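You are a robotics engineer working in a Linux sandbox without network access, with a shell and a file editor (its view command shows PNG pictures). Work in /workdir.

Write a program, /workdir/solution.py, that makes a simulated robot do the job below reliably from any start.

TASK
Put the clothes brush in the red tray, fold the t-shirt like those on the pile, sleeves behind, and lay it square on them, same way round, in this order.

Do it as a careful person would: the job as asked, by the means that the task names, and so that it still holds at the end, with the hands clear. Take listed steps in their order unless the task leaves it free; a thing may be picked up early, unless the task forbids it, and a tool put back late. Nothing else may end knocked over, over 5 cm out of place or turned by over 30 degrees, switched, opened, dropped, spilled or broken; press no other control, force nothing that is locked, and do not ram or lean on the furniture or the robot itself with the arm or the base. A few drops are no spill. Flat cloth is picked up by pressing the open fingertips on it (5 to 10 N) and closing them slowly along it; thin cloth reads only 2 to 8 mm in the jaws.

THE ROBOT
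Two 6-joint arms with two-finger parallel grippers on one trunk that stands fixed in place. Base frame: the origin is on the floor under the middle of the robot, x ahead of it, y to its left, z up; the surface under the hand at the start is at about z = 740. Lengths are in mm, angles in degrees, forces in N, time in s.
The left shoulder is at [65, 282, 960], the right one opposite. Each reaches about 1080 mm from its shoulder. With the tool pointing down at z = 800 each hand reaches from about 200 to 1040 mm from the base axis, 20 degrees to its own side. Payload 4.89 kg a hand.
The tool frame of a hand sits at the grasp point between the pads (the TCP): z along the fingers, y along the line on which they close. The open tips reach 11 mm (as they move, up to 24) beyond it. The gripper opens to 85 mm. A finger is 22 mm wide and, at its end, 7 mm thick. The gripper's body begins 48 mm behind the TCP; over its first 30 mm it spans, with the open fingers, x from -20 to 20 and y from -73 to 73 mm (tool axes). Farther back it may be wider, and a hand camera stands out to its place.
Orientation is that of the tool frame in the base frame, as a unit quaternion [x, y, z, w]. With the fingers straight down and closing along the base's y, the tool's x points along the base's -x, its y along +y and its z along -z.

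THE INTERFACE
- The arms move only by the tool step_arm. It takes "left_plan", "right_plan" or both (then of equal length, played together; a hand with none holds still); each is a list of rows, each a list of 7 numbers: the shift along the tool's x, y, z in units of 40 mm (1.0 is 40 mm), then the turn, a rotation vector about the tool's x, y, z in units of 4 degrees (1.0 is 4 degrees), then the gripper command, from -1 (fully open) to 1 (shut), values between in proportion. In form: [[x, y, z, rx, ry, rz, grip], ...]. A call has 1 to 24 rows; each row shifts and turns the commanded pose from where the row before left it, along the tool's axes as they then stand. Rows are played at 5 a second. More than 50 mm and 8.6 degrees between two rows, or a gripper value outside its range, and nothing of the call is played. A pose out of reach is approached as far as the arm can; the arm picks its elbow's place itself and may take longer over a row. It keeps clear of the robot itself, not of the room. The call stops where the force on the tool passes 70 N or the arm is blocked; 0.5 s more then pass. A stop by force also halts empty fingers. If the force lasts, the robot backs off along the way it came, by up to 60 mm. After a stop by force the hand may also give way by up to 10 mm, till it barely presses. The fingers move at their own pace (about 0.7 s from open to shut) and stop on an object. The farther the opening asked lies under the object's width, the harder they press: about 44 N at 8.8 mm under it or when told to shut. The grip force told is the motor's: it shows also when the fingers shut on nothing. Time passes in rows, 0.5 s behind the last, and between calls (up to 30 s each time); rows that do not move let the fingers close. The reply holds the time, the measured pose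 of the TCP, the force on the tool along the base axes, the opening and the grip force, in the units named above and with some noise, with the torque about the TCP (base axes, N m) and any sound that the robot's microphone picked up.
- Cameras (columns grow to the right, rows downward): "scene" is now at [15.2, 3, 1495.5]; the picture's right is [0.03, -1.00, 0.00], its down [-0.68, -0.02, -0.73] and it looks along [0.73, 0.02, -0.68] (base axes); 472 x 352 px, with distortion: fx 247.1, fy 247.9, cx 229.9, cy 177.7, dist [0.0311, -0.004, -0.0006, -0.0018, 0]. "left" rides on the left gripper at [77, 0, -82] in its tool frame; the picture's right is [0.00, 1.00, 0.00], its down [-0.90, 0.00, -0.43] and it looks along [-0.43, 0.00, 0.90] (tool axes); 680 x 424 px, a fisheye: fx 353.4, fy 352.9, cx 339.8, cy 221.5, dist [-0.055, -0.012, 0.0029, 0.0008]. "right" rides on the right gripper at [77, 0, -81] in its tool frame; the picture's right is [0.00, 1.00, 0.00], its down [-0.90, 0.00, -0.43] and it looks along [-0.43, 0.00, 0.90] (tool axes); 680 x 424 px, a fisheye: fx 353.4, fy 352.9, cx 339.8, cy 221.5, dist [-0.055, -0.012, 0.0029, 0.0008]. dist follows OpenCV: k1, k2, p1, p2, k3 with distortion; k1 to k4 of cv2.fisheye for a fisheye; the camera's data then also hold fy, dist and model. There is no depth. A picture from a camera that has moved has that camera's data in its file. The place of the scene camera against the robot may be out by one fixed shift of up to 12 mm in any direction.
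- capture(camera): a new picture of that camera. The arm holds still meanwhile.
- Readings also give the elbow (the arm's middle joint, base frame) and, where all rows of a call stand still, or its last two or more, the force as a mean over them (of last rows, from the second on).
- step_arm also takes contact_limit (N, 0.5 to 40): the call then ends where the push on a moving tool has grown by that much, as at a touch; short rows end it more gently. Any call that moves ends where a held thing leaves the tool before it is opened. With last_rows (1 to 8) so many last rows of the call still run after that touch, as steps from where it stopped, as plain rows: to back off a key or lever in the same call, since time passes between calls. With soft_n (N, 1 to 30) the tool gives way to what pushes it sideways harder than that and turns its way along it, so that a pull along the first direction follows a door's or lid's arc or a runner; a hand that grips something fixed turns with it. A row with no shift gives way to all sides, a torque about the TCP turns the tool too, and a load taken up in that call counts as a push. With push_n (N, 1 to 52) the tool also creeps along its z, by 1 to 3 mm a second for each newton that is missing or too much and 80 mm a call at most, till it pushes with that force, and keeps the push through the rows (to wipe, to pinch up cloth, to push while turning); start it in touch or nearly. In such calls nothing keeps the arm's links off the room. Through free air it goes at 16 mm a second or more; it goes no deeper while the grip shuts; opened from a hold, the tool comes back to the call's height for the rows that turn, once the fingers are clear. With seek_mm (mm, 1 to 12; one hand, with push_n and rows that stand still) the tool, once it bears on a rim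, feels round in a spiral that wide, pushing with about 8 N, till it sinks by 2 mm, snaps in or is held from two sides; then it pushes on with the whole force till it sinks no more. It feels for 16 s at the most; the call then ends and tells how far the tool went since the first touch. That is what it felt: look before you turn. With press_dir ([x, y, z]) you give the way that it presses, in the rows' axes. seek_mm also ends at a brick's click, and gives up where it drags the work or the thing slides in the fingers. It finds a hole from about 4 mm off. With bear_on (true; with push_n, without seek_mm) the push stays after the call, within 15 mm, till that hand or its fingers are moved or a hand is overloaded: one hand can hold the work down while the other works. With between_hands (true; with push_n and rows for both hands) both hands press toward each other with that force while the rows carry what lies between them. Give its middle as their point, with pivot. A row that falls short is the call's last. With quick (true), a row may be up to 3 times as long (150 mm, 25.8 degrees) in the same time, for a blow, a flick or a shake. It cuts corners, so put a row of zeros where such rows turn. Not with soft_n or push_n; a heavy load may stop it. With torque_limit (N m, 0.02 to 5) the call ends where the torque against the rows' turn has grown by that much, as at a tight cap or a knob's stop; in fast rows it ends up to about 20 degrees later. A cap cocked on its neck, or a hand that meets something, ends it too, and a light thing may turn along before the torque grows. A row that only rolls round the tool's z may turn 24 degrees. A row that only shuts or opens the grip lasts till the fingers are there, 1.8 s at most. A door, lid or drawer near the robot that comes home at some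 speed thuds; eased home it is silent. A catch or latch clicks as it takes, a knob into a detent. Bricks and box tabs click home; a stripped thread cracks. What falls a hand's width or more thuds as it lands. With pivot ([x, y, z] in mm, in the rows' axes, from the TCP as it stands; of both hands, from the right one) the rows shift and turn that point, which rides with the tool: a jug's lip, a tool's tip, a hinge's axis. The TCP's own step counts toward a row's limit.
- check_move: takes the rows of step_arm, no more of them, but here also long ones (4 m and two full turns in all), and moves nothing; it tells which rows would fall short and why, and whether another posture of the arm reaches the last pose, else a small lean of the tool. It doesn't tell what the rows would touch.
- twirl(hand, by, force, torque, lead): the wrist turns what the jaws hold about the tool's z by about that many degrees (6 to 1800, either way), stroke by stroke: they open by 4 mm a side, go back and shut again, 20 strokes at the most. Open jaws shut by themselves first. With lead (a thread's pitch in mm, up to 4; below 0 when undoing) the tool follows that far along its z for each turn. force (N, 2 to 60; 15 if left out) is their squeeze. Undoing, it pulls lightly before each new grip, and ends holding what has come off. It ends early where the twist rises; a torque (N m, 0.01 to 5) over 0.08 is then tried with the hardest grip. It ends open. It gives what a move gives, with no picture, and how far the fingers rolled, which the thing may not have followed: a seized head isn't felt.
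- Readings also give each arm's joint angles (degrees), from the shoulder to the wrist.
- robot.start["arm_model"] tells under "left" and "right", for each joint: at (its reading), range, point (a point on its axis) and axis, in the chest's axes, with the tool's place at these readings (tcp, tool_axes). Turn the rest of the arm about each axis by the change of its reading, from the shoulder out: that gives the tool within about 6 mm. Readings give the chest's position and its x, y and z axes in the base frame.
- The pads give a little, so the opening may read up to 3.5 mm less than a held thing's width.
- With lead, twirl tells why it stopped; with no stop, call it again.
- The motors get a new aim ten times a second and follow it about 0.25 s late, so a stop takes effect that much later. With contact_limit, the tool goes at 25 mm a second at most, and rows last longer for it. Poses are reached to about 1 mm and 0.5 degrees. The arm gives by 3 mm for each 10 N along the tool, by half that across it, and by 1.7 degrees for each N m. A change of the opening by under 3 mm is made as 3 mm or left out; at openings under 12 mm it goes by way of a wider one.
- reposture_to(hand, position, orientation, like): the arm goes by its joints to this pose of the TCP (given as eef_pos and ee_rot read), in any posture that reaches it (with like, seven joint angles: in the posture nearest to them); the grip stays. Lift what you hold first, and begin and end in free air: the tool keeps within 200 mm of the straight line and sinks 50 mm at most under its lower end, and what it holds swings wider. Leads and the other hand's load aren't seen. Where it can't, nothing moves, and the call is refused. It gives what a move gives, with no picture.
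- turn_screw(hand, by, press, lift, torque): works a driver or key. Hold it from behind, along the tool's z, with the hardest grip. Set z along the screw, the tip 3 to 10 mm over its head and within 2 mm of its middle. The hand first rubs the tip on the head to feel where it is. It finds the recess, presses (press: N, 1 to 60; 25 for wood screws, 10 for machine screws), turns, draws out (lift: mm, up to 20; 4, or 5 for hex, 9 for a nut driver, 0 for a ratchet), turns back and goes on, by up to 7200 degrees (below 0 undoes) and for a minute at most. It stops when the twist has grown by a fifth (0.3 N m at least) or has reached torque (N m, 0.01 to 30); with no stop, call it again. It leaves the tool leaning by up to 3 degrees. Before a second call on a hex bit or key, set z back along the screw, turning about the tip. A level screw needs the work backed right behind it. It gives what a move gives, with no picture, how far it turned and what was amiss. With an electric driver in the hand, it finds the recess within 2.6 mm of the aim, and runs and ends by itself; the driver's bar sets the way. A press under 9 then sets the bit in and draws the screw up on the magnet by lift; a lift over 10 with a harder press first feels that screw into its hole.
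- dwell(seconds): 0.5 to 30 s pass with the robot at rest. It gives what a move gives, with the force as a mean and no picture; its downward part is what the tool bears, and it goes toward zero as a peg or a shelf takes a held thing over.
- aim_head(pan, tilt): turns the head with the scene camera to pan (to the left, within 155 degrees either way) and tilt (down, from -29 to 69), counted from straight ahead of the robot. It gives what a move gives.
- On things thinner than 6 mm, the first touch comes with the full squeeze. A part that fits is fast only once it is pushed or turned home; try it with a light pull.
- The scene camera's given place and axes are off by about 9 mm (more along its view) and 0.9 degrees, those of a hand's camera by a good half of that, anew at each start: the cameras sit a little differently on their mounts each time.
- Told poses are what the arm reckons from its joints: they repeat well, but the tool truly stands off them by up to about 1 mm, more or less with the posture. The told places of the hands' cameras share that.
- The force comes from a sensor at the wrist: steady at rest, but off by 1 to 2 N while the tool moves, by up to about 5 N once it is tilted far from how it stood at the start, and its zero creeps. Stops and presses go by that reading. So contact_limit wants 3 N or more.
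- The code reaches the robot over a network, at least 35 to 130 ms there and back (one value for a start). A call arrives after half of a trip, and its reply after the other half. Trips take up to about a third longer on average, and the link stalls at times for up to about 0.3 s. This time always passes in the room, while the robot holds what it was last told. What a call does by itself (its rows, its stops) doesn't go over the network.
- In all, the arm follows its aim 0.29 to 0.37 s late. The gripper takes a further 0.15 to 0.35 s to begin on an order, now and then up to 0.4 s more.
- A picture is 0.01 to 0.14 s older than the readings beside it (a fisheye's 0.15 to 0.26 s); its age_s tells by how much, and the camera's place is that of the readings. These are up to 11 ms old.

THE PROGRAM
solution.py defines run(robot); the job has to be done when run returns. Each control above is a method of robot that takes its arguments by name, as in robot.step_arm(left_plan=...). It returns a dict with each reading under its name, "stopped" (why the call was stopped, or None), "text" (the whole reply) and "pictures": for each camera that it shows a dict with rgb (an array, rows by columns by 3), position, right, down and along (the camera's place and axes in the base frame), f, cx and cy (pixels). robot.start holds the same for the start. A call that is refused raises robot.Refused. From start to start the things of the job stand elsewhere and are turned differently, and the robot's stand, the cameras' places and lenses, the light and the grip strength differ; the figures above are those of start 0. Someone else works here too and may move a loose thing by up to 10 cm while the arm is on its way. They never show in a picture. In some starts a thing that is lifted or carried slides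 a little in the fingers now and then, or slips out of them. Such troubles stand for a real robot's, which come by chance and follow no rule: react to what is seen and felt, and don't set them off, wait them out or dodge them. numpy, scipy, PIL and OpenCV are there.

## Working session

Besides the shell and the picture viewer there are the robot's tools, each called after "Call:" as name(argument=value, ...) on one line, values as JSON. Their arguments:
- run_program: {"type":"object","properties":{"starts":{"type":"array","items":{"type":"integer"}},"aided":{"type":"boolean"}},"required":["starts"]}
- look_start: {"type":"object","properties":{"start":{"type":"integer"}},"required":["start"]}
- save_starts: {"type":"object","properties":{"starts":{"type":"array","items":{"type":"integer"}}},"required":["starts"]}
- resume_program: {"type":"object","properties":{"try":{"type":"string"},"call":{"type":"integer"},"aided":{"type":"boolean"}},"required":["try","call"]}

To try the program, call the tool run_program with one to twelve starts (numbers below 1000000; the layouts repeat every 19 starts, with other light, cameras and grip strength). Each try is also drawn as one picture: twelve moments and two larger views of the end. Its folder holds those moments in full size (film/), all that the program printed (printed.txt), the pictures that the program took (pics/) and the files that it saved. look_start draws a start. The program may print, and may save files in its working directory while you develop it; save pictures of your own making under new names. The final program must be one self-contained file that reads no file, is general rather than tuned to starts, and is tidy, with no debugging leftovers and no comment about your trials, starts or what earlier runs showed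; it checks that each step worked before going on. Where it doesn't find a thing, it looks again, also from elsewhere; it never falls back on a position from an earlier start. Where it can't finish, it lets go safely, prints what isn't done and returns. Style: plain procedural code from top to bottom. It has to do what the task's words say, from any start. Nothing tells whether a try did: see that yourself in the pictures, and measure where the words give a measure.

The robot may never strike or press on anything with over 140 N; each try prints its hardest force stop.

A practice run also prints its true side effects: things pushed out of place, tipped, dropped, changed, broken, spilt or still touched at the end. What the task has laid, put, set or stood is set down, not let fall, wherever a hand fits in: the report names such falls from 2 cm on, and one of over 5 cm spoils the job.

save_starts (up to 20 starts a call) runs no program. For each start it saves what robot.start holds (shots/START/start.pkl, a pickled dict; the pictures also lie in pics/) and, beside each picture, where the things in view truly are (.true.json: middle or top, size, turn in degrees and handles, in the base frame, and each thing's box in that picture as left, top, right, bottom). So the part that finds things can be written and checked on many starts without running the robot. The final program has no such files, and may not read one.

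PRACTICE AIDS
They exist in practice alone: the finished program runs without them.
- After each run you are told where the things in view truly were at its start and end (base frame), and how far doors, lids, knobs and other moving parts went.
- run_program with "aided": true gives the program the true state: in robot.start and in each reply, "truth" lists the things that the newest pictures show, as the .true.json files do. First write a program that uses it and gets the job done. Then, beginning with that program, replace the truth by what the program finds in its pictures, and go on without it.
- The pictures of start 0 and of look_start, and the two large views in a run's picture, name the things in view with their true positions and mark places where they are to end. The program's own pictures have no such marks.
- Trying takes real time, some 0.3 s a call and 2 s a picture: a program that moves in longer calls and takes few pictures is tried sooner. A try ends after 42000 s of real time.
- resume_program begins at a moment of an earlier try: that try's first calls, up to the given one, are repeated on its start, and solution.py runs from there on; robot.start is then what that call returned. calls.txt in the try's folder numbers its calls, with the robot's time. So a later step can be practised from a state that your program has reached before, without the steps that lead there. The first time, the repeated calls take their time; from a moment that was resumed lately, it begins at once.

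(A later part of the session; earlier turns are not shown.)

View /workdir/v/a.png

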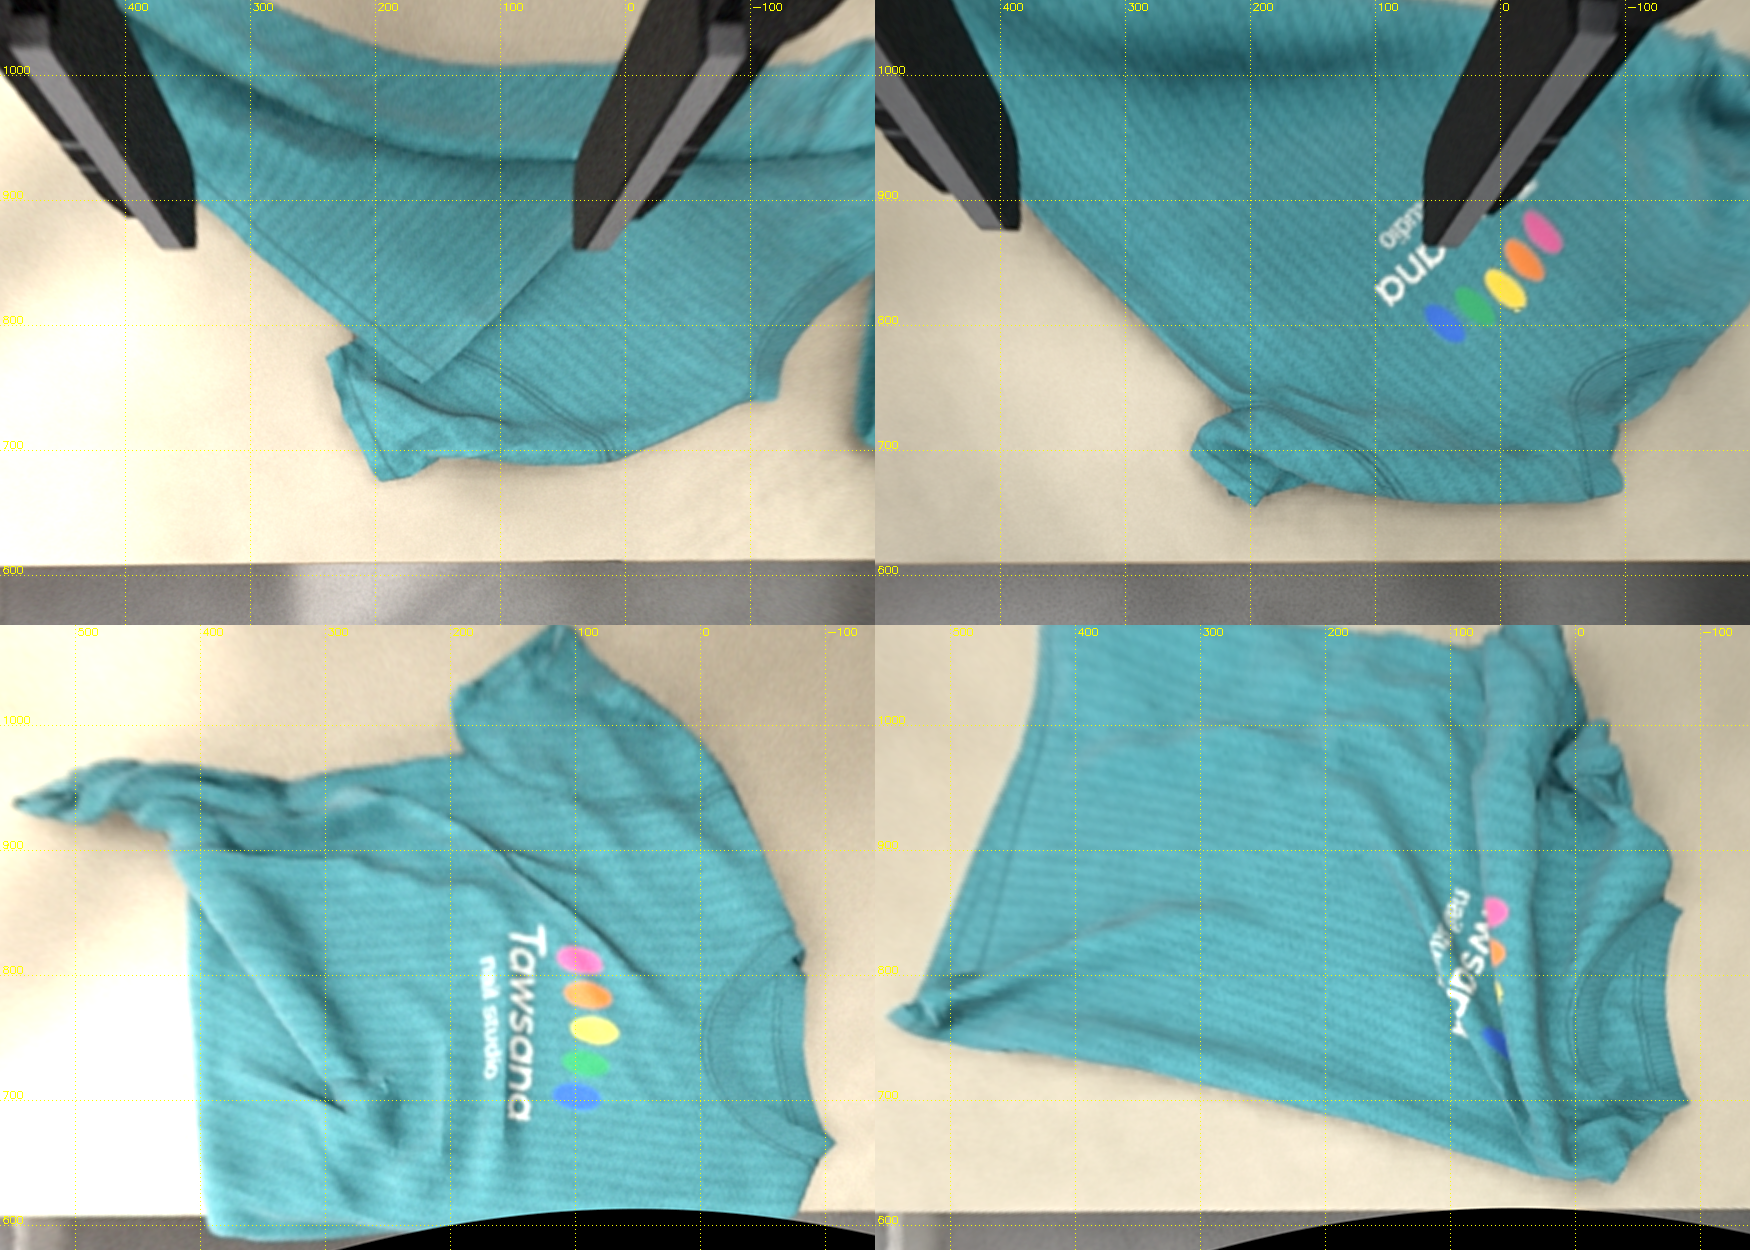

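```bash
cd /workdir/dev; ls -la; cat base.py cam.py
```

```text
total 104
drwxr-xr-x 2 agent agent 4096 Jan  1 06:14 .
drwxr-xr-x 9 agent agent 4096 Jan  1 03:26 ..
-rw-r--r-- 1 agent agent 6679 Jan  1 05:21 base.py
-rw-r--r-- 1 agent agent 1820 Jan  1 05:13 cam.py
-rw-r--r-- 1 agent agent 1204 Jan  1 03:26 e1.py
-rw-r--r-- 1 agent agent  500 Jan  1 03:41 e2.py
-rw-r--r-- 1 agent agent 1850 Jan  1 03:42 e3.py
-rw-r--r-- 1 agent agent 1029 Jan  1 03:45 e4.py
-rw-r--r-- 1 agent agent 1756 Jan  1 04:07 e5.py
-rw-r--r-- 1 agent agent 2311 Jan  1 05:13 e6.py
-rw-r--r-- 1 agent agent  935 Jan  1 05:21 e7.py
-rw-r--r-- 1 agent agent  825 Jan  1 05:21 fake.py
-rw-r--r-- 1 agent agent  334 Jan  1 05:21 kin.py
-rw-r--r-- 1 agent agent  651 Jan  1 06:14 last.py
-rwxr-xr-x 1 agent agent  292 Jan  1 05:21 lg.sh
-rwxr-xr-x 1 agent agent   93 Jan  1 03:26 mk.sh
-rw-r--r-- 1 agent agent 3109 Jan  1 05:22 rig.py
-rw-r--r-- 1 agent agent  694 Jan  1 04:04 sheet.py
-rw-r--r-- 1 agent agent  780 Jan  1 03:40 st1.py
-rw-r--r-- 1 agent agent 2564 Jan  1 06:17 tools.py
-rw-r--r-- 1 agent agent 6079 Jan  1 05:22 unf.py
-rw-r--r-- 1 agent agent 9683 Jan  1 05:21 vis.py
import time
import numpy as np
import cv2
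from scipy import ndimage, optimize
from scipy.spatial.transform import Rotation as Rot, Slerp

HANDS = ("left", "right")
SIDE = {"left": 1.0, "right": -1.0}
OTHER = {"left": "right", "right": "left"}
DOWN = np.array([[-1.0, 0, 0], [0, 1.0, 0], [0, 0, -1.0]])
X, Y, Z = np.eye(3)
OPEN, SHUT = -1.0, 1.0
S = {"mount": {}}


def vec(*a):
    return np.array(a, float)


def unit(v):
    v = np.asarray(v, float)
    return v / (np.linalg.norm(v) + 1e-12)


def rot(axis, deg):
    return Rot.from_rotvec(unit(axis) * np.radians(deg)).as_matrix()


def heading(deg):
    return vec(np.cos(np.radians(deg)), np.sin(np.radians(deg)), 0)


def tool(az=0.0, tilt=0.0, spin=0.0):
    """Tool axes: leaning from straight down by tilt toward azimuth az; without spin the jaws close across that lean."""
    return rot(Z, az) @ rot(Y, -tilt) @ DOWN @ rot(Z, spin)


def gap(mm):
    """Gripper command for an opening."""
    return 1.0 - mm / 42.5


def arm_joints(h, p, R):
    """Joint angles for a tool pose and the reach that is left (mm, below zero when out of reach)."""
    s = SIDE[h]
    a = R[:, 2]
    w = np.asarray(p, float) - 242.0 * a - vec(60, 420 * s, 960)
    r = max(np.hypot(w[0], w[1]), 135.0)
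    az = np.arctan2(w[1], w[0]) + s * np.arcsin(134.0 / r)
    out, n = vec(np.cos(az), np.sin(az), 0), vec(-np.sin(az), np.cos(az), 0)
    u = unit(np.cross(a, n))
    c = w - 100.0 * u
    d = np.hypot(c @ out, c[2])
    bend = np.arccos(np.clip((d * d - 425.0**2 - 392.0**2) / (2 * 425.0 * 392.0), -1, 1))
    lean = np.arctan2(c @ out, c[2]) - np.arctan2(392 * np.sin(bend), 425 + 392 * np.cos(bend))
    pitch = lean + bend + np.arctan2(u[2], u @ out)
    roll = np.arccos(np.clip(-s * (a @ n), -1, 1))
    spin = -s * np.arctan2(u @ R[:, 1], -u @ R[:, 0])
    return np.degrees([-s * az, lean, bend, pitch, roll, spin]), 817.0 - d


def within(h, p, R, axis=None):
    """The pose with the tool leaning outward (about the axis, if given) as little as the arm needs to reach it."""
    across = np.cross((p - vec(60, 420 * SIDE[h], 0)) * vec(1, 1, 0), Z)
    axis = across if axis is None else axis * np.sign(axis @ across)
    leans = [rot(axis, a) @ R for a in range(0, 101, 2)]
    spare = np.array([arm_joints(h, p, Q)[1] for Q in leans])
    return p, leans[np.argmax(np.minimum(spare, 14.0))]


def note(reply):
    S["last"] = reply
    return reply


def pos(h):
    return np.array(S["last"][h + "_eef_pos"], float)


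def ori(h):
    return Rot.from_quat(S["last"][h + "_ee_rot"]).as_matrix()


def opening(h):
    return S["last"][h + "_opening"]


def begin(robot):
    S["robot"] = robot
    note(robot.start)
    S["grip"] = {h: (OPEN if opening(h) > 80 else SHUT if robot.start[h + "_finger_force"] > 5 else gap(opening(h))) for h in HANDS}
    S["t0"] = time.time()


def rows_for(h, path):
    p, R = pos(h), ori(h)
    rows = []
    for q, Q, g in path:
        d = R.T @ (np.asarray(q) - p) / 40.0
        w = np.degrees(Rot.from_matrix(R.T @ Q).as_rotvec()) / 4.0
        rows.append([float(x) for x in (*d, *w, np.clip(g, -1, 1))])
        p, R = np.asarray(q), Q
    return rows


class Trouble(Exception):
    """A step did not go as planned."""


def play(paths, **kw):
    n = len(next(iter(paths.values())))
    for i in range(0, n, 24):
        plans = {h + "_plan": rows_for(h, p[i:i + 24]) for h, p in paths.items()}
        rows = np.vstack(list(plans.values()))
        quick = np.linalg.norm(rows[:, :3], axis=1).max() > 1.24 or np.linalg.norm(rows[:, 3:6], axis=1).max() > 2.13
        t = S["last"]["clock"]
        r = note(S["robot"].step_arm(**plans, **kw, **({"quick": True} if quick else {})))
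        ends = {h: p[min(i + 23, n - 1)] for h, p in paths.items()}
        S["grip"].update({h: end[2] for h, end in ends.items()})
        miss = max(np.linalg.norm(pos(h) - end[0]) for h, end in ends.items())
        print(f"   rows {min(24, n - i)} quick {quick} took {r['clock'] - t:.1f} miss {miss:.0f}", r["stopped"] or "")
        if kw:
            return r
        if r["stopped"] or miss > 25:
            raise Trouble(r["stopped"] or "a hand fell short")
    return r


def plan(frames):
    """Rows for both hands through key frames: {"left": (p, R, grip), "right": ..., "rows": n or "step": mm}."""
    hands = [h for h in HANDS if any(h in f for f in frames)]
    now = {h: (pos(h), ori(h), S["grip"][h]) for h in hands}
    paths = {h: [] for h in hands}
    for f in frames:
        goal = {}
        n = 1.0
        step = f.get("step", 100.0)
        for h in hands:
            given = tuple(f.get(h, ())) + (None,) * 3
            goal[h] = tuple(old if new is None else new for old, new in zip(now[h], given))
            angle = np.degrees(Rot.from_matrix(now[h][1].T @ goal[h][1]).magnitude())
            n = max(n, np.linalg.norm(goal[h][0] - now[h][0]) / step, angle / (0.17 * step))
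        ease = f.get("ease", False)
        n = f.get("rows") or int(np.ceil(n * (1.45 if ease else 1.0)))
        ts = np.arange(1, n + 1) / n
        if ease:
            ts = 0.8 * (0.5 - 0.5 * np.cos(np.pi * ts)) + 0.2 * ts
        for h in hands:
            (p, R, g), (q, Q, k) = now[h], goal[h]
            turn = Slerp([0, 1], Rot.from_matrix([R, Q]))
            paths[h] += [(p + (q - p) * t, turn(min(t, 1.0)).as_matrix(), g + (k - g) * t if f.get("slow_grip") else k) for t in ts]
        now = goal
    return paths


def go(*frames, **kw):
    paths = plan(frames)
    for h, path in paths.items():
        worst = min(arm_joints(h, p, R)[1] for p, R, _ in path)
        if worst < 0:
            print("   out of reach:", h, round(worst))
    return play(paths, **kw)


def look(cam):
    r = S["robot"].capture(camera=cam)
    S["shot"] = r
    pic = r["pictures"][cam]
    if cam in S["mount"]:
        pic["position"], turn = remount(pic, S["mount"][cam])
        for k in ("right", "down", "along"):
            pic[k] = turn @ pic[k]
    if cam in HANDS:
        pic["tool"] = (pos(cam), ori(cam), opening(cam) / 2)
        with open("tools.txt", "a") as f:
            f.write(f"{cam} {opening(cam)}\n")
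    return pic


def truth(name="teal t-shirt"):
    for src in (S.get("shot", {}), S["last"], S["robot"].start):
        for t in src.get("truth") or []:
            if t["name"] == name:
                return t


def say(tag=""):
    r = S["last"]
    print(f"[{tag}] real {time.time()-S['t0']:.0f} clock {r['clock']}", *(f"| {h[0]} {r[h+'_eef_pos']} F {r[h+'_wrist_force']} o {r[h+'_opening']}" for h in HANDS), r["stopped"] or "", flush=True)


def print(*a, **k):
    with open("log.txt", "a") as f:
        f.write(" ".join(str(x) for x in a) + "\n")


def project(pic, P, widest=1.15):
    d = np.asarray(P, float) - pic["position"]
    x, y, z = d @ pic["right"], d @ pic["down"], d @ pic["along"]
    k = pic["dist"]
    if pic["model"] == "fisheye":
        r = np.hypot(x, y) + 1e-9
        t = np.arctan2(r, z)
        s = t * (1 + k[0] * t**2 + k[1] * t**4 + k[2] * t**6 + k[3] * t**8) / r
        u, v = x * s, y * s
        seen = t < widest
    else:
        seen = (z > 1) & (np.hypot(x, y) < 1.9 * z)
        x, y = x / np.maximum(z, 1), y / np.maximum(z, 1)
        r2 = x * x + y * y
        s = 1 + k[0] * r2 + k[1] * r2**2 + k[4] * r2**3
        u = x * s + 2 * k[2] * x * y + k[3] * (r2 + 2 * x * x)
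        v = y * s + k[2] * (r2 + 2 * y * y) + 2 * k[3] * x * y
    uv = np.stack([u * pic["f"] + pic["cx"], v * pic["fy"] + pic["cy"]], -1)
    return np.where(seen[..., None], uv, -1000.0)


def rays(pic, uv):
    uv = np.asarray(uv, float)
    K = np.array([[pic["f"], 0, pic["cx"]], [0, pic["fy"], pic["cy"]], [0, 0, 1]])
    pts = uv.reshape(-1, 1, 2)
    if pic["model"] == "fisheye":
        n = cv2.fisheye.undistortPoints(pts, K, np.array(pic["dist"], float))
    else:
        n = cv2.undistortPoints(pts, K, np.array(pic["dist"], float))
    n = n.reshape(uv.shape)
    d = n[..., :1] * pic["right"] + n[..., 1:] * pic["down"] + pic["along"]
    return d / np.linalg.norm(d, axis=-1, keepdims=True)


def on_level(pic, uv, z):
    d = rays(pic, uv)
    return pic["position"] + d * ((z - pic["position"][2]) / d[..., 2:])


def remount(pic, error):
    """A camera's place, and the turn of its axes, when it sits off its mount by this shift and turn (its own axes)."""
    axes = np.column_stack([pic["right"], pic["down"], pic["along"]])
    return pic["position"] + axes @ error[:3], Rot.from_rotvec(axes @ np.radians(error[3:])).as_matrix()
```

```bash
cd /workdir/dev; cat vis.py
```

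```text
TABLE = 740.0
EDGE = 605.0
PILE = {"half": (182.0, 137.0), "round": 14.0, "top": 777.0, "foot": 745.0, "taper": 0.0}
TRAY = {"half": (92.0, 57.0), "round": 14.0, "top": 774.0, "foot": 742.0, "taper": 9.0}
BRUSH = {"half": (58.0, 18.5), "round": 18.0, "top": 805.0, "foot": 795.0, "taper": 0.0}


def hsv_of(pic):
    if "hsv" not in pic:
        pic["hsv"] = cv2.split(cv2.cvtColor(cv2.GaussianBlur(pic["rgb"].astype(np.float32) / 255, (0, 0), 0.8), cv2.COLOR_RGB2HSV))
    return pic["hsv"]


def teal(pic):
    hue, sat, val = hsv_of(pic)
    return ndimage.binary_opening((hue > 150) & (hue < 199) & (sat > 0.25) & (sat * val > 0.025), np.ones((2, 2)))


def cloth(pic):
    """Teal fabric with its print."""
    return ndimage.binary_fill_holes(ndimage.binary_closing(np.pad(teal(pic), 3, "edge"), iterations=2))[3:-3, 3:-3]


def red(pic):
    hue, sat, val = hsv_of(pic)
    return ndimage.binary_fill_holes(((hue < 18) | (hue > 345)) & (sat > 0.55) & (val > 0.12))


def brown(pic):
    hue, sat, val = hsv_of(pic)
    wood = (hue > 3) & (hue < 36) & (val > 0.08)
    return ndimage.binary_fill_holes(wood & np.where(cloth(pic), sat > 0.3, (sat > 0.42) & (hue < 29)) & ~ndimage.binary_opening(red(pic), iterations=12))


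def hidden(pic):
    """Pixels that show the hand's own fingers or lie outside the lens."""
    if "hidden" not in pic:
        v, u = np.indices(pic["rgb"].shape[:2])
        out = np.zeros(v.shape, np.uint8)
        if pic["model"] == "fisheye":
            out[np.hypot(u - pic["cx"], v - pic["cy"]) > 0.95 * pic["f"]] = 1
            p, R, half = pic["tool"]
            reach = 27 - 0.3 * half
            for s in (-1, 1):
                for x, ys, zs in ((14, (half - 2, half + 13), (-25, reach)), (17, (half - 2, half + 32), (-50, reach - 44)), (20, (-2, 75), (-60, -46))):
                    box = np.array([(a, s * b, c) for a in (-x, x) for b in ys for c in zs])
                    cv2.fillConvexPoly(out, cv2.convexHull(project(pic, p + box @ R.T, 1.5).astype(np.int32)), 1)
        out[:2] = out[-2:] = out[:, :2] = out[:, -2:] = 1
        pic["hidden"] = out > 0
    return pic["hidden"]


def sample(mask, uv, outside=False):
    u, v = np.rint(uv[..., 0]).astype(int), np.rint(uv[..., 1]).astype(int)
    inside = (u >= 0) & (v >= 0) & (u < mask.shape[1]) & (v < mask.shape[0])
    return np.where(inside, mask[np.clip(v, 0, mask.shape[0] - 1), np.clip(u, 0, mask.shape[1] - 1)], outside)


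def ground(z, mm=4.0):
    """Points of a level grid over the table."""
    x, y = np.meshgrid(np.arange(520, 1300, mm), np.arange(-700, 1000, mm), indexing="ij")
    return np.stack([x, y, np.full_like(x, z)], -1)


def outline(pic, mask, z):
    """The mask's rim where it is seen against the background, as points at the height z."""
    rims, _ = cv2.findContours(cv2.resize(mask.astype(np.uint8), None, fx=3, fy=3, interpolation=cv2.INTER_NEAREST), cv2.RETR_EXTERNAL, cv2.CHAIN_APPROX_NONE)
    uv = (np.vstack([r[::3, 0] for r in rims if len(r) > 60] + [np.zeros((1, 2))]) - 1) / 3
    uv = uv[~sample(ndimage.binary_dilation(hidden(pic), iterations=3), uv, True)]
    return on_level(pic, uv, z)[:, :2] if len(uv) else np.zeros((0, 2))


def local(P, pose):
    """Points in the axes of a pose (x, y, azimuth)."""
    return (P[..., :2] - pose[:2]) @ rot(Z, pose[2])[:2, :2]


def world(pose, a, b, z=TABLE):
    return vec(pose[0], pose[1], z) + a * heading(pose[2]) + b * heading(pose[2] + 90)


def outside_of(P, pose, half, radius):
    """How far points lie outside a rectangle with round corners."""
    d = np.abs(local(P, pose)) - half + radius
    return np.linalg.norm(np.maximum(d, 0), axis=-1) + np.minimum(d.max(-1), 0) - radius


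def find(pic, mask, shape, near=None):
    """Pose (x, y, azimuth) of a thing of known shape that shows as the mask, or None."""
    half, mm = np.array(shape["half"]), 4.0 if shape["half"][0] > 80 else 2.0
    G = ground(shape["top"], mm)
    if near is not None:
        i, j = np.nonzero(np.abs(G[..., :2] - near[:2]).max(-1) < half[0] + 190)
        G = G[i.min():i.max(), j.min():j.max()]
    uv = project(pic, G)
    seen = ~sample(hidden(pic), uv, True)
    vote = np.where(seen, 2.0 * sample(mask, uv) - 1, 0).astype(np.float32)
    n = int(np.hypot(*half) * 1.25 / mm)
    K = np.stack(np.meshgrid(*[np.arange(-n, n + 1) * mm] * 2, indexing="ij"), -1)
    best = (-9, None)
    for az in np.arange(-90, 90, 7.5):
        d = outside_of(K, vec(0, 0, az), half, shape["round"])
        inner, band = d < 0, (d > 0.08 * half[1]) & (d < 0.35 * half[1])
        score = cv2.filter2D(vote, -1, (inner / inner.sum() - 0.6 * band / band.sum()).astype(np.float32), borderType=cv2.BORDER_CONSTANT)
        at = np.unravel_index(score.argmax(), score.shape)
        best = max(best, (score[at], (*G[at][:2], az)))
    if best[0] < 0.8:
        return None
    pose = np.array(best[1])
    if shape is PILE:
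        pose[2] = collar_way(pic, pose)
    rim = rim_rays(pic, mask, shape, pose)
    if len(rim) < 30:
        return None
    fit = optimize.least_squares(lambda q: np.append(misfit(pic["position"], rim, shape, q) - q[3], 0.1 * np.sqrt(len(rim)) * q[3]), np.append(pose, 0), loss="soft_l1", f_scale=1.5)
    S["fit"] = (best[0], np.median(np.abs(fit.fun)), fit.x[3])
    return fit.x[:3]


def collar_way(pic, pose):
    """Azimuth of a folded shirt's collar end: the white lettering lies in the other half."""
    hue, sat, val = hsv_of(pic)
    a, b = np.meshgrid(np.arange(-130, 131, 3.0), np.arange(-90, 91, 3.0))
    uv = project(pic, world(pose, a[..., None], b[..., None], PILE["top"]))
    white = sample((sat < 0.25) & (val > np.median(sample(val, uv))) & ~hidden(pic), uv)
    return (pose[2] + (180 if white.sum() > 60 and a[white].mean() > 0 else 0) + 180) % 360 - 180


def rim_rays(pic, mask, shape, pose):
    """Sight lines to the part of the mask's rim that belongs to a thing at about this pose."""
    P = outline(pic, mask, shape["top"])
    P = P[np.abs(outside_of(P, pose, shape["half"], shape["round"])) < 12 + 0.2 * shape["half"][1]]
    if shape is PILE:
        P = P[local(P, pose)[:, 0] < 135]
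    return np.column_stack([P, np.full(len(P), shape["top"])]) - pic["position"]


def misfit(eye, rim, shape, pose):
    """How far sight lines pass outside a thing."""
    top, foot = (eye + rim * (shape[k] - eye[2]) / rim[:, 2:] for k in ("top", "foot"))
    half = np.array(shape["half"])
    return np.minimum(outside_of(top, pose, half, shape["round"]), outside_of(foot, pose, half - shape["taper"], shape["round"]))


def calibrate(h, masker, shape, pose):
    """Find how a hand's camera really sits on its mount, from several views of one rigid thing."""
    views = []
    for back, side, rise, spin in ((70, 0, 110, 0), (30, 60, 300, 85), (0, -50, 130, -70), (30, -60, 300, -85), (150, 0, 350, 0)):
        go({h: within(h, vec(pose[0] - back, pose[1] + side, shape["top"] + rise), tool(0, 10, spin)), "step": 130}, {h: (), "rows": 2})
        pic = look(h)
        pose = find(pic, masker(pic), shape, pose) if not views else pose
        if pose is None:
            return
        views.append((pic, rim_rays(pic, masker(pic), shape, pose)[::2]))

    def errors(q):
        out = [q[:3] / 3.0, q[3:6] / 0.3, q[9:] / 3.0]
        for pic, rim in views:
            eye, turn = remount(pic, q[:6])
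            e = misfit(eye, rim @ turn.T, shape, q[6:9]) - q[9] - q[10] * np.linalg.norm(rim, axis=1) / pic["f"]
            out.append(np.sign(e) * np.sqrt(np.log1p(e * e)) * 8 / np.sqrt(len(rim) + 16))
        return np.concatenate(out)

    fit = optimize.least_squares(errors, np.concatenate([np.zeros(6), pose, np.zeros(2)]))
    print("calibrated", h, fit.x.round(1), "cost", round(fit.cost, 1))
    if np.abs(fit.x[:3]).max() < 14 and np.abs(fit.x[3:6]).max() < 1.6:
        S["mount"][h] = fit.x[:6]


def pile_cover(pic):
    """Where the pile shows in a picture."""
    a, b, z = np.meshgrid(np.linspace(-200, 200, 9), np.linspace(-155, 155, 9), [738, 785])
    uv = project(pic, world(S["pile"], a[..., None], b[..., None], 0) + z[..., None] * Z, 1.5).reshape(-1, 2)
    uv = uv[uv[:, 0] > -900]
    cover = np.zeros(pic["rgb"].shape[:2], np.uint8)
    if len(uv) > 2:
        cv2.fillConvexPoly(cover, cv2.convexHull(uv.astype(np.int32)), 1)
    return ndimage.binary_dilation(cover, iterations=2 if pic["model"] == "fisheye" else 6)


def largest(mask):
    labels, n = ndimage.label(mask)
    return labels == np.bincount(labels.ravel(), minlength=2)[1:].argmax() + 1


def shirt_points(pic, z=TABLE + 4):
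    """Points of the table that the shirt covers, and those that can't be seen."""
    G = ground(z, 3.0)
    G = G[G[:, 0, 0] > EDGE - 10]
    uv = project(pic, G)
    unseen = sample(hidden(pic) | pile_cover(pic), uv, True)
    return G[largest(ndimage.binary_opening(sample(cloth(pic), uv) & ~unseen))], G[unseen]


def hanging_points(pic, top):
    """The cloth that hangs under the point top, as points on the upright plane through it."""
    v, u = np.nonzero(largest(ndimage.binary_opening(cloth(pic) & ~pile_cover(pic), iterations=2)))
    if len(u) < 200:
        raise Trouble("the shirt isn't seen hanging")
    d = rays(pic, np.stack([u, v], -1))
    return pic["position"] + d * (top[0] - pic["position"][0]) / d[:, :1]


def lowest_of(P):
    return P[P[:, 2] < P[:, 2].min() + 8].mean(0)


def print_share(pic):
    """How much of the shirt in view is covered by the coloured dots and the lettering."""
    hue, sat, val = hsv_of(pic)
    shirt = ndimage.binary_erosion(largest(cloth(pic) & ~pile_cover(pic)), iterations=3)
    return (shirt & ~teal(pic) & (val > np.median(val[shirt]))).sum() / max(shirt.sum(), 1)
```

```bash
cd /workdir/dev; cat rig.py unf.py e7.py; cat mk.sh lg.sh last.py tools.py fake.py
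```

```text
REST = {"left": (vec(560, 520, 1080), tool(0, 10), OPEN), "right": (vec(560, -480, 1080), tool(0, 10), OPEN)}


def hover(h, spot, az=0.0, height=250.0):
    """Where a hand that is turned to the azimuth az sees a spot of the table, clear of its own fingers."""
    p = vec(spot[0], spot[1], TABLE + height)
    for _ in range(8):
        R = within(h, p, tool(az))[1]
        eye, sight = p + R @ vec(77, 0, -82), R @ vec(-0.23, 0, 1)
        p[:2] += 0.35 * (spot[:2] - (eye + sight * (TABLE - eye[2]) / sight[2])[:2])
    return (*within(h, p, tool(az)), OPEN)


def view(h, spot, height=430.0, az=0.0):
    go({h: hover(h, spot, az, height), "step": 130}, {h: (), "rows": 1})
    return look(h)


def search(masker, shape, hand, spot):
    """Look for a rigid thing at a spot, then all over the table."""
    spots = [(hand, spot)] + [(h, (x, y * SIDE[h])) for y in (400, 50, 650) for h in HANDS for x in (850,)]
    for h, where in spots:
        pic = view(h, where)
        pose = find(pic, masker(pic), shape)
        if pose is not None:
            return pose
        go({h: REST[h]})
    raise Trouble("a thing isn't found")


def square(az):
    return (az + 90) % 180 - 90


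def lower_to_touch(h, z):
    """Set down what the hand holds; it should touch with the hand at about the height z."""
    go({h: (vec(*pos(h)[:2], z + 8),), "step": 25})
    go({h: (vec(*pos(h)[:2], z - 12),)}, contact_limit=4)


def grip_brush(h, pose, level):
    p = vec(*pose[:2], level + 25)
    go({h: (*within(h, p + 70 * Z, tool(square(pose[2])), heading(pose[2] + 90)), gap(72))}, {h: (p,), "step": 35}, {h: (None, None, gap(28)), "rows": 1})
    if not 30 < opening(h) < 50:
        raise Trouble("the brush isn't in the hand")


def let_go(h, width, rise=110):
    go({h: (None, None, gap(width)), "rows": 1}, {h: (pos(h) + 40 * Z,), "step": 40}, {h: (pos(h) + rise * Z,)})


def brush_to_tray(brush, tray):
    grip_brush("right", brush, 779)
    p = pos("right")
    relay = vec(690, 200, 0)
    go({"right": (p + 22 * Z,), "step": 22}, {"right": (vec(672, p[1], 826), tool(75)), "step": 70}, {"right": (vec(672, -140, 826), tool(90)), "step": 70},
       {"right": (vec(675, 120, 800), tool(60)), "step": 80}, {"right": (relay + 790 * Z, tool(30)), "step": 60})
    lower_to_touch("right", 765)
    let_go("right", 70)
    go({"right": REST["right"], "step": 130})
    pic = view("left", relay, 260)
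    low = {**BRUSH, "top": 766.0, "foot": 756.0}
    brush = find(pic, brown(pic), low, relay)
    print("relay", brush, truth("clothes brush"))
    grip_brush("left", brush, TABLE)
    go({"left": (pos("left") + 50 * Z,), "step": 30}, {"left": (world(tray, 0, 6, 815), tool(tray[2])), "step": 70})
    lower_to_touch("left", 769)
    let_go("left", 52, 60)


def move_tray(tray, goal):
    """Slide the tray by its right wall."""
    go({"left": (world(tray, 0, -52, 840), tool(tray[2]), gap(32))}, {"left": (world(tray, 0, -52, 783),), "step": 30}, {"left": (None, None, SHUT), "rows": 1},
       {"left": (world(goal, 0, -52, 785), tool(goal[2])), "step": 50})
    say("tray")
    let_go("left", 32)


def wide(h):
    """Tool axes with the jaws closing along x and the camera on the outer side."""
    return tool(0, 0, 90 * SIDE[h])


def carry(h, x, y, z):
    return within(h, vec(x, y, z), wide(h))


def tr(tag):
    t = truth()
    if t:
        f = lambda k: np.round(t[k]).astype(int).tolist()
        print("  truth", tag, "H1 H2 S1 S2", f("own_corners"), "neck", f("neck"), "open", t["lies_open"], "top", t["top_z"], "corners", f("corners"))


def holds(h):
    return S["grip"][h] == SHUT and opening(h) > 0.6


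def pinch(spots, width=50.0, level=TABLE, force=7.0):
    """Press the fingertips on the cloth and close them along it. spots: hand -> (point, azimuth of the ridge toward the cloth)."""
    poses = {}
    for h, (p, az) in spots.items():
        p = vec(p[0], p[1], level + 8)
        R = within(h, p + 50 * Z, tool(az), heading(az + 90))[1]
        poses[h] = (p - 21 * R[:, 2] + 11 * np.hypot(R[0, 2], R[1, 2]) * Z, R)
    go({h: (p + 50 * Z, R, gap(width)) for h, (p, R) in poses.items()}, {**poses, "step": 30})
    say("hover")
    grips = [gap(width)] * 3 + list(np.linspace(gap(width), SHUT, 4)[1:])
    note(S["robot"].step_arm(**{h + "_plan": [[0, 0, 0, 0, 0, 0, float(g)] for g in grips] for h in spots}, push_n=force))
    S["grip"].update({h: SHUT for h in spots})
    say("pinched")
    return all(holds(h) for h in spots)


def take_tip(h, az):
    """Pinch the tip of the shirt that points away from the azimuth az. The hand already hovers near it."""
    for attempt in range(4):
        pic = look(h)
        tr("tip")
        P, unseen = shirt_points(pic)
        if len(P) < 150:
            go({h: hover(h, pos(h), az, 430)})
            continue
        depth = P @ heading(az)
        tip = P[depth < depth.min() + 4].mean(0)
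        tip = P[np.argmin(np.linalg.norm(P - tip, axis=1))]
        if np.linalg.norm(unseen - tip, axis=1).min() < 12 and attempt < 2:
            go({h: hover(h, tip - 50 * heading(az), az, 300)})
            continue
        inward = unit(P[np.linalg.norm(P - tip, axis=1) < 60].mean(0) - tip)
        turn = np.clip((np.degrees(np.arctan2(inward[1], inward[0])) - az + 180) % 360 - 180, -40, 40)
        print("  tip", tip.round(), "turn", round(turn))
        if pinch({h: (tip + 24 * inward, az + turn)}):
            return
        go({h: (pos(h) + 30 * Z, None, gap(40))}, {h: hover(h, tip, az)})
    raise Trouble("the shirt's tip can't be pinched")


def lay_tail(h):
    """Hang the shirt from hand h, draw it out over the table, and pinch its far end with the other hand."""
    k, s = OTHER[h], SIDE[h]
    top = vec(720, 70 - 70 * s, 1570)
    p = pos(h)
    frames = [{h: carry(h, 0.5 * (p[0] + top[0]), 0.7 * p[1] + 0.3 * top[1], 1150), "step": 120}, {h: carry(h, *top), k: REST[k], "step": 130}]
    if holds(k):
        q = pos(k)
        frames = [{h: (p + 40 * Z,), k: (q - 60 * Z + 40 * unit(p - q), None, OPEN), "rows": 3}, {**frames[0], k: (q + 120 * Z - 60 * X,)}, frames[1]]
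    go(*frames)
    pic = look("scene")
    tr("hang")
    low = lowest_of(hanging_points(pic, top + 20 * X))
    length = np.clip(top[2] - low[2], 300, 800)
    print("  hang", low.round(), round(length))
    end = vec(740, top[1] + s * (length + 40), 890)
    go({h: carry(h, 730, top[1] + 15 * s, TABLE + length + 15), "step": 130}, {h: carry(h, 740, top[1] + s * (0.6 * length), TABLE + 0.6 * length), "step": 100},
       {h: carry(h, *end), k: hover(k, vec(750, top[1] + 50 * s, 0), 90 * s), "step": 100})
    take_tip(k, 90 * s)
    return np.linalg.norm(pos(h) - pos(k))


def stretch(width, x, y, z, step=100):
    return {**{h: carry(h, x, y + 0.5 * width * SIDE[h], z) for h in HANDS}, "step": step}


def unfold(h):
    """From one hand's hold to the side hold: a hem corner in the left hand, the sleeve of that side in the right."""
    for turn in range(8):
        span = lay_tail(h)
        print("SPAN", round(span))
        h = OTHER[h]
        if span < 715:
            continue
        mid = 0.5 * (pos("left") + pos("right"))
        go(stretch(span - 40, 720, 0.6 * mid[1], 1000), stretch(span, 690, 60, 1300))
        say("diagonal")
        pic = look("scene")
        tr("diagonal")
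        low = lowest_of(hanging_points(pic, vec(700, 0, 0)))
        print("  low", low.round(), "print", print_share(pic))
        drop, off = 1300 - low[2], low[1] - 60
        if not (340 < drop < 540 and 90 < abs(off) < 300):
            continue
        y = 90 if off > 0 else 290
        go(stretch(span, 660, y, TABLE + drop + 10), stretch(span - 10, 960, y, 900, 80))
        p = pos("right")
        go({"right": (p - 50 * Z, None, OPEN), "rows": 3}, {"right": (p + 100 * Z - 80 * X,)}, {"right": hover("right", vec(690, y + off, 0), 0), "step": 130})
        take_tip("right", 0)
        if off > 0:
            return
        h = "right"
    raise Trouble("the shirt doesn't open out")


def lay_flat():
    p, q = pos("left"), pos("right")
    go({"right": carry("right", q[0] + 20, q[1] - 40, 950), "left": carry("left", p[0] - 80, p[1], 1050)}, stretch(490, 700, 200, 1300), stretch(515, 600, 150, 1450))
    say("side")
    pic = look("scene")
    tr("side")
    print("  print", print_share(pic))
    y = 250
    if print_share(pic) > 0.01:
        go(stretch(515, 500, y, 1400), stretch(515, 500, y, 1050), {"left": carry("left", 930, y + 255, 790), "right": carry("right", 1020, y - 255, 790), "step": 50})
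        way = 1
    else:
        go(stretch(515, 900, y - 30, 1440), {"left": carry("left", 1080, y + 255, 1180), "right": carry("right", 1000, y - 255, 1270)},
           {"left": carry("left", 1050, y + 255, 1000), "right": carry("right", 990, y - 255, 1080)},
           {"left": carry("left", 750, y + 255, 785), "right": carry("right", 645, y - 255, 785), "step": 50})
        way = -1
    say("flat")
    go({h: (None, None, gap(50)) for h in HANDS}, {h: (pos(h) + 60 * Z,) for h in HANDS}, {h: (vec(700, y + 200 * SIDE[h], 1150), tool(0, 12), OPEN) for h in HANDS}, {"left": (), "rows": 1})
    look("left"); look("right"); look("scene"); tr("flat")
    return way


def run(robot):
    np.set_printoptions(suppress=True, linewidth=200)
    begin(robot)
    try:
        S["pile"] = search(cloth, PILE, "right", (880, -370))
        brush = search(brown, BRUSH, "right", S["pile"])
        calibrate("right", brown, BRUSH, brush)
        pic = look("right")
        brush, S["pile"] = find(pic, brown(pic), BRUSH, brush), find(pic, cloth(pic), PILE, S["pile"])
        tray = search(red, TRAY, "left", (800, 430))
        calibrate("left", red, TRAY, tray)
        pic = look("left")
        tray = find(pic, red(pic), TRAY, tray)
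        print("found", S["pile"], brush, tray)
        brush_to_tray(brush, tray)
        move_tray(tray, vec(740, 880, 10))
        go({"left": hover("left", vec(850, 100, 0), -90, 330), "step": 130})
        take_tip("left", -90)
        unfold("left")
        lay_flat()
    except Trouble as e:
        say("TROUBLE " + str(e))
        look("scene"); tr("trouble")
#!/bin/bash
cd /workdir/dev; cat "$@" > ../solution.py; python3 -m py_compile ../solution.py
#!/bin/bash
for d in "$@"; do echo "== $d"; grep -v "^   rows.* $" /workdir/runs/$d/log.txt | grep -v "^.hover\|^calibrated\|^found\|^relay\|changed by as much" | sed 's/\.[0-9]\([],]\)/\1/g; s/F \[[^]]*\] //g; s/ corners.*//; s/, /,/g; s/H1 H2 S1 S2//; s/real [0-9]* //' | cut -c1-150; done
import sys,glob,os
from tools import *
# last.py cols scale run:from:to ...
cols=int(sys.argv[1]); sc=float(sys.argv[2]); ims=[]
for a in sys.argv[3:]:
    r,i,j=(a.split(':')+['',''])[:3]
    fs=sorted(glob.glob(f'/workdir/runs/{r}/pics/*.png'))
    for f in fs[int(i) if i else None:int(j) if j else None]:
        n=os.path.basename(f)[:-4]; im=cv2.imread(f)
        if 'scene' not in n: im=im[::-1,::-1]
        k=sc*(424/352 if 'scene' in n else 1)
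        im=cv2.resize(im,None,fx=k,fy=k,interpolation=cv2.INTER_AREA)
        cv2.putText(im,r[4:]+' '+n,(3,12),0,0.45,(0,255,255),1); ims.append(im)
cv2.imwrite('/workdir/v/a.png',tile(ims,cols))
import json, numpy as np, cv2
exec(open('/workdir/dev/base.py').read()); exec(open('/workdir/dev/cam.py').read())
import builtins
print=builtins.print
exec(open('/workdir/dev/vis.py').read())
def load(path,cal=True):
    path = path.replace('.png','')
    d = json.load(open(path+'.json'))
    for k in ('position','right','down','along','dist'): d[k]=np.array(d[k],float)
    d['rgb']=cv2.imread(path+'.png')[...,::-1].copy()
    if d['model']=='fisheye':
        import os,glob
        o=85
        run=os.path.dirname(os.path.dirname(path))
        if os.path.exists(run+'/tools.txt') and '000_' not in os.path.basename(path):
            fs=[f[:-4] for f in sorted(glob.glob(run+'/pics/*.png')) if 'scene' not in f and '/000_' not in f]
            os_=[float(l.split()[1]) for l in open(run+'/tools.txt')]
            fs=fs[len(fs)-len(os_):]
            if path in fs: o=os_[fs.index(path)]
        y=d['right']; z=unit(0.9026*d['along']-0.4305*d['down']); x=np.cross(y,z)
        R=np.stack([x,y,z],1); d['tool']=(d['position']-R@vec(77,0,-82),R,o/2)
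        h='left' if 'left' in os.path.basename(path) else 'right'
        if cal and os.path.exists(run+'/log.txt'):
            for l in open(run+'/log.txt'):
                if l.startswith('calibrated '+h):
                    m=np.array(l[l.index('[')+1:l.index(']')].split(),float)[:6]
                    d['position'],T=remount(d,m)
                    for k in ('right','down','along'): d[k]=T@d[k]
    return d
def ortho(pic,z=740,x0=400,x1=1400,y0=-700,y1=700,mm=2.0):
    X,Y=np.meshgrid(np.arange(x1,x0,-mm),np.arange(y1,y0,-mm),indexing='ij')
    uv=project(pic,np.stack([X,Y,np.full_like(X,z)],-1)).astype(np.float32)
    return cv2.remap(pic['rgb'],uv[...,0],uv[...,1],cv2.INTER_CUBIC)
def grid(im,x0=400,x1=1400,y0=-700,y1=700,mm=2.0,st=100):
    im=im.copy()
    for x in range(int(np.ceil(x0/st))*st,int(x1),st):
        r=int((x1-x)/mm); im[r:r+1,::4]=(255,255,0); cv2.putText(im,str(x),(2,r-2),0,0.35,(255,255,0))
    for y in range(int(np.ceil(y0/st))*st+ (st if y0%st==0 else 0),int(y1),st):
        c=int((y1-y)/mm); im[::4,c:c+1]=(255,255,0); cv2.putText(im,str(y),(c+2,10),0,0.35,(255,255,0))
    return im
def save(path,im): cv2.imwrite(path,np.ascontiguousarray(im[...,::-1]))
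def tile(ims,cols):
    h=max(i.shape[0] for i in ims); w=max(i.shape[1] for i in ims)
    ims=[np.pad(i,((0,h-i.shape[0]),(0,w-i.shape[1]),(0,0))) for i in ims]
    while len(ims)%cols: ims.append(np.zeros_like(ims[0]))
    return np.vstack([np.hstack(ims[r:r+cols]) for r in range(0,len(ims),cols)])
"""Dry run of solution.py's motion code is not possible without pictures; this only checks names."""
import ast,sys,builtins
src=open('/workdir/solution.py').read(); t=ast.parse(src)
defined=set(dir(builtins))
for n in ast.walk(t):
    if isinstance(n,(ast.FunctionDef,ast.ClassDef)): defined.add(n.name)
    elif isinstance(n,ast.arg): defined.add(n.arg)
    elif isinstance(n,ast.Name) and isinstance(n.ctx,ast.Store): defined.add(n.id)
    elif isinstance(n,ast.alias): defined.add((n.asname or n.name).split('.')[0])
    elif isinstance(n,ast.ExceptHandler) and n.name: defined.add(n.name)
used={n.id for n in ast.walk(t) if isinstance(n,ast.Name) and isinstance(n.ctx,ast.Load)}
print('undefined',used-defined, 'unused',[n.name for n in t.body if isinstance(n,ast.FunctionDef) and n.name not in used and n.name!='run'])
```

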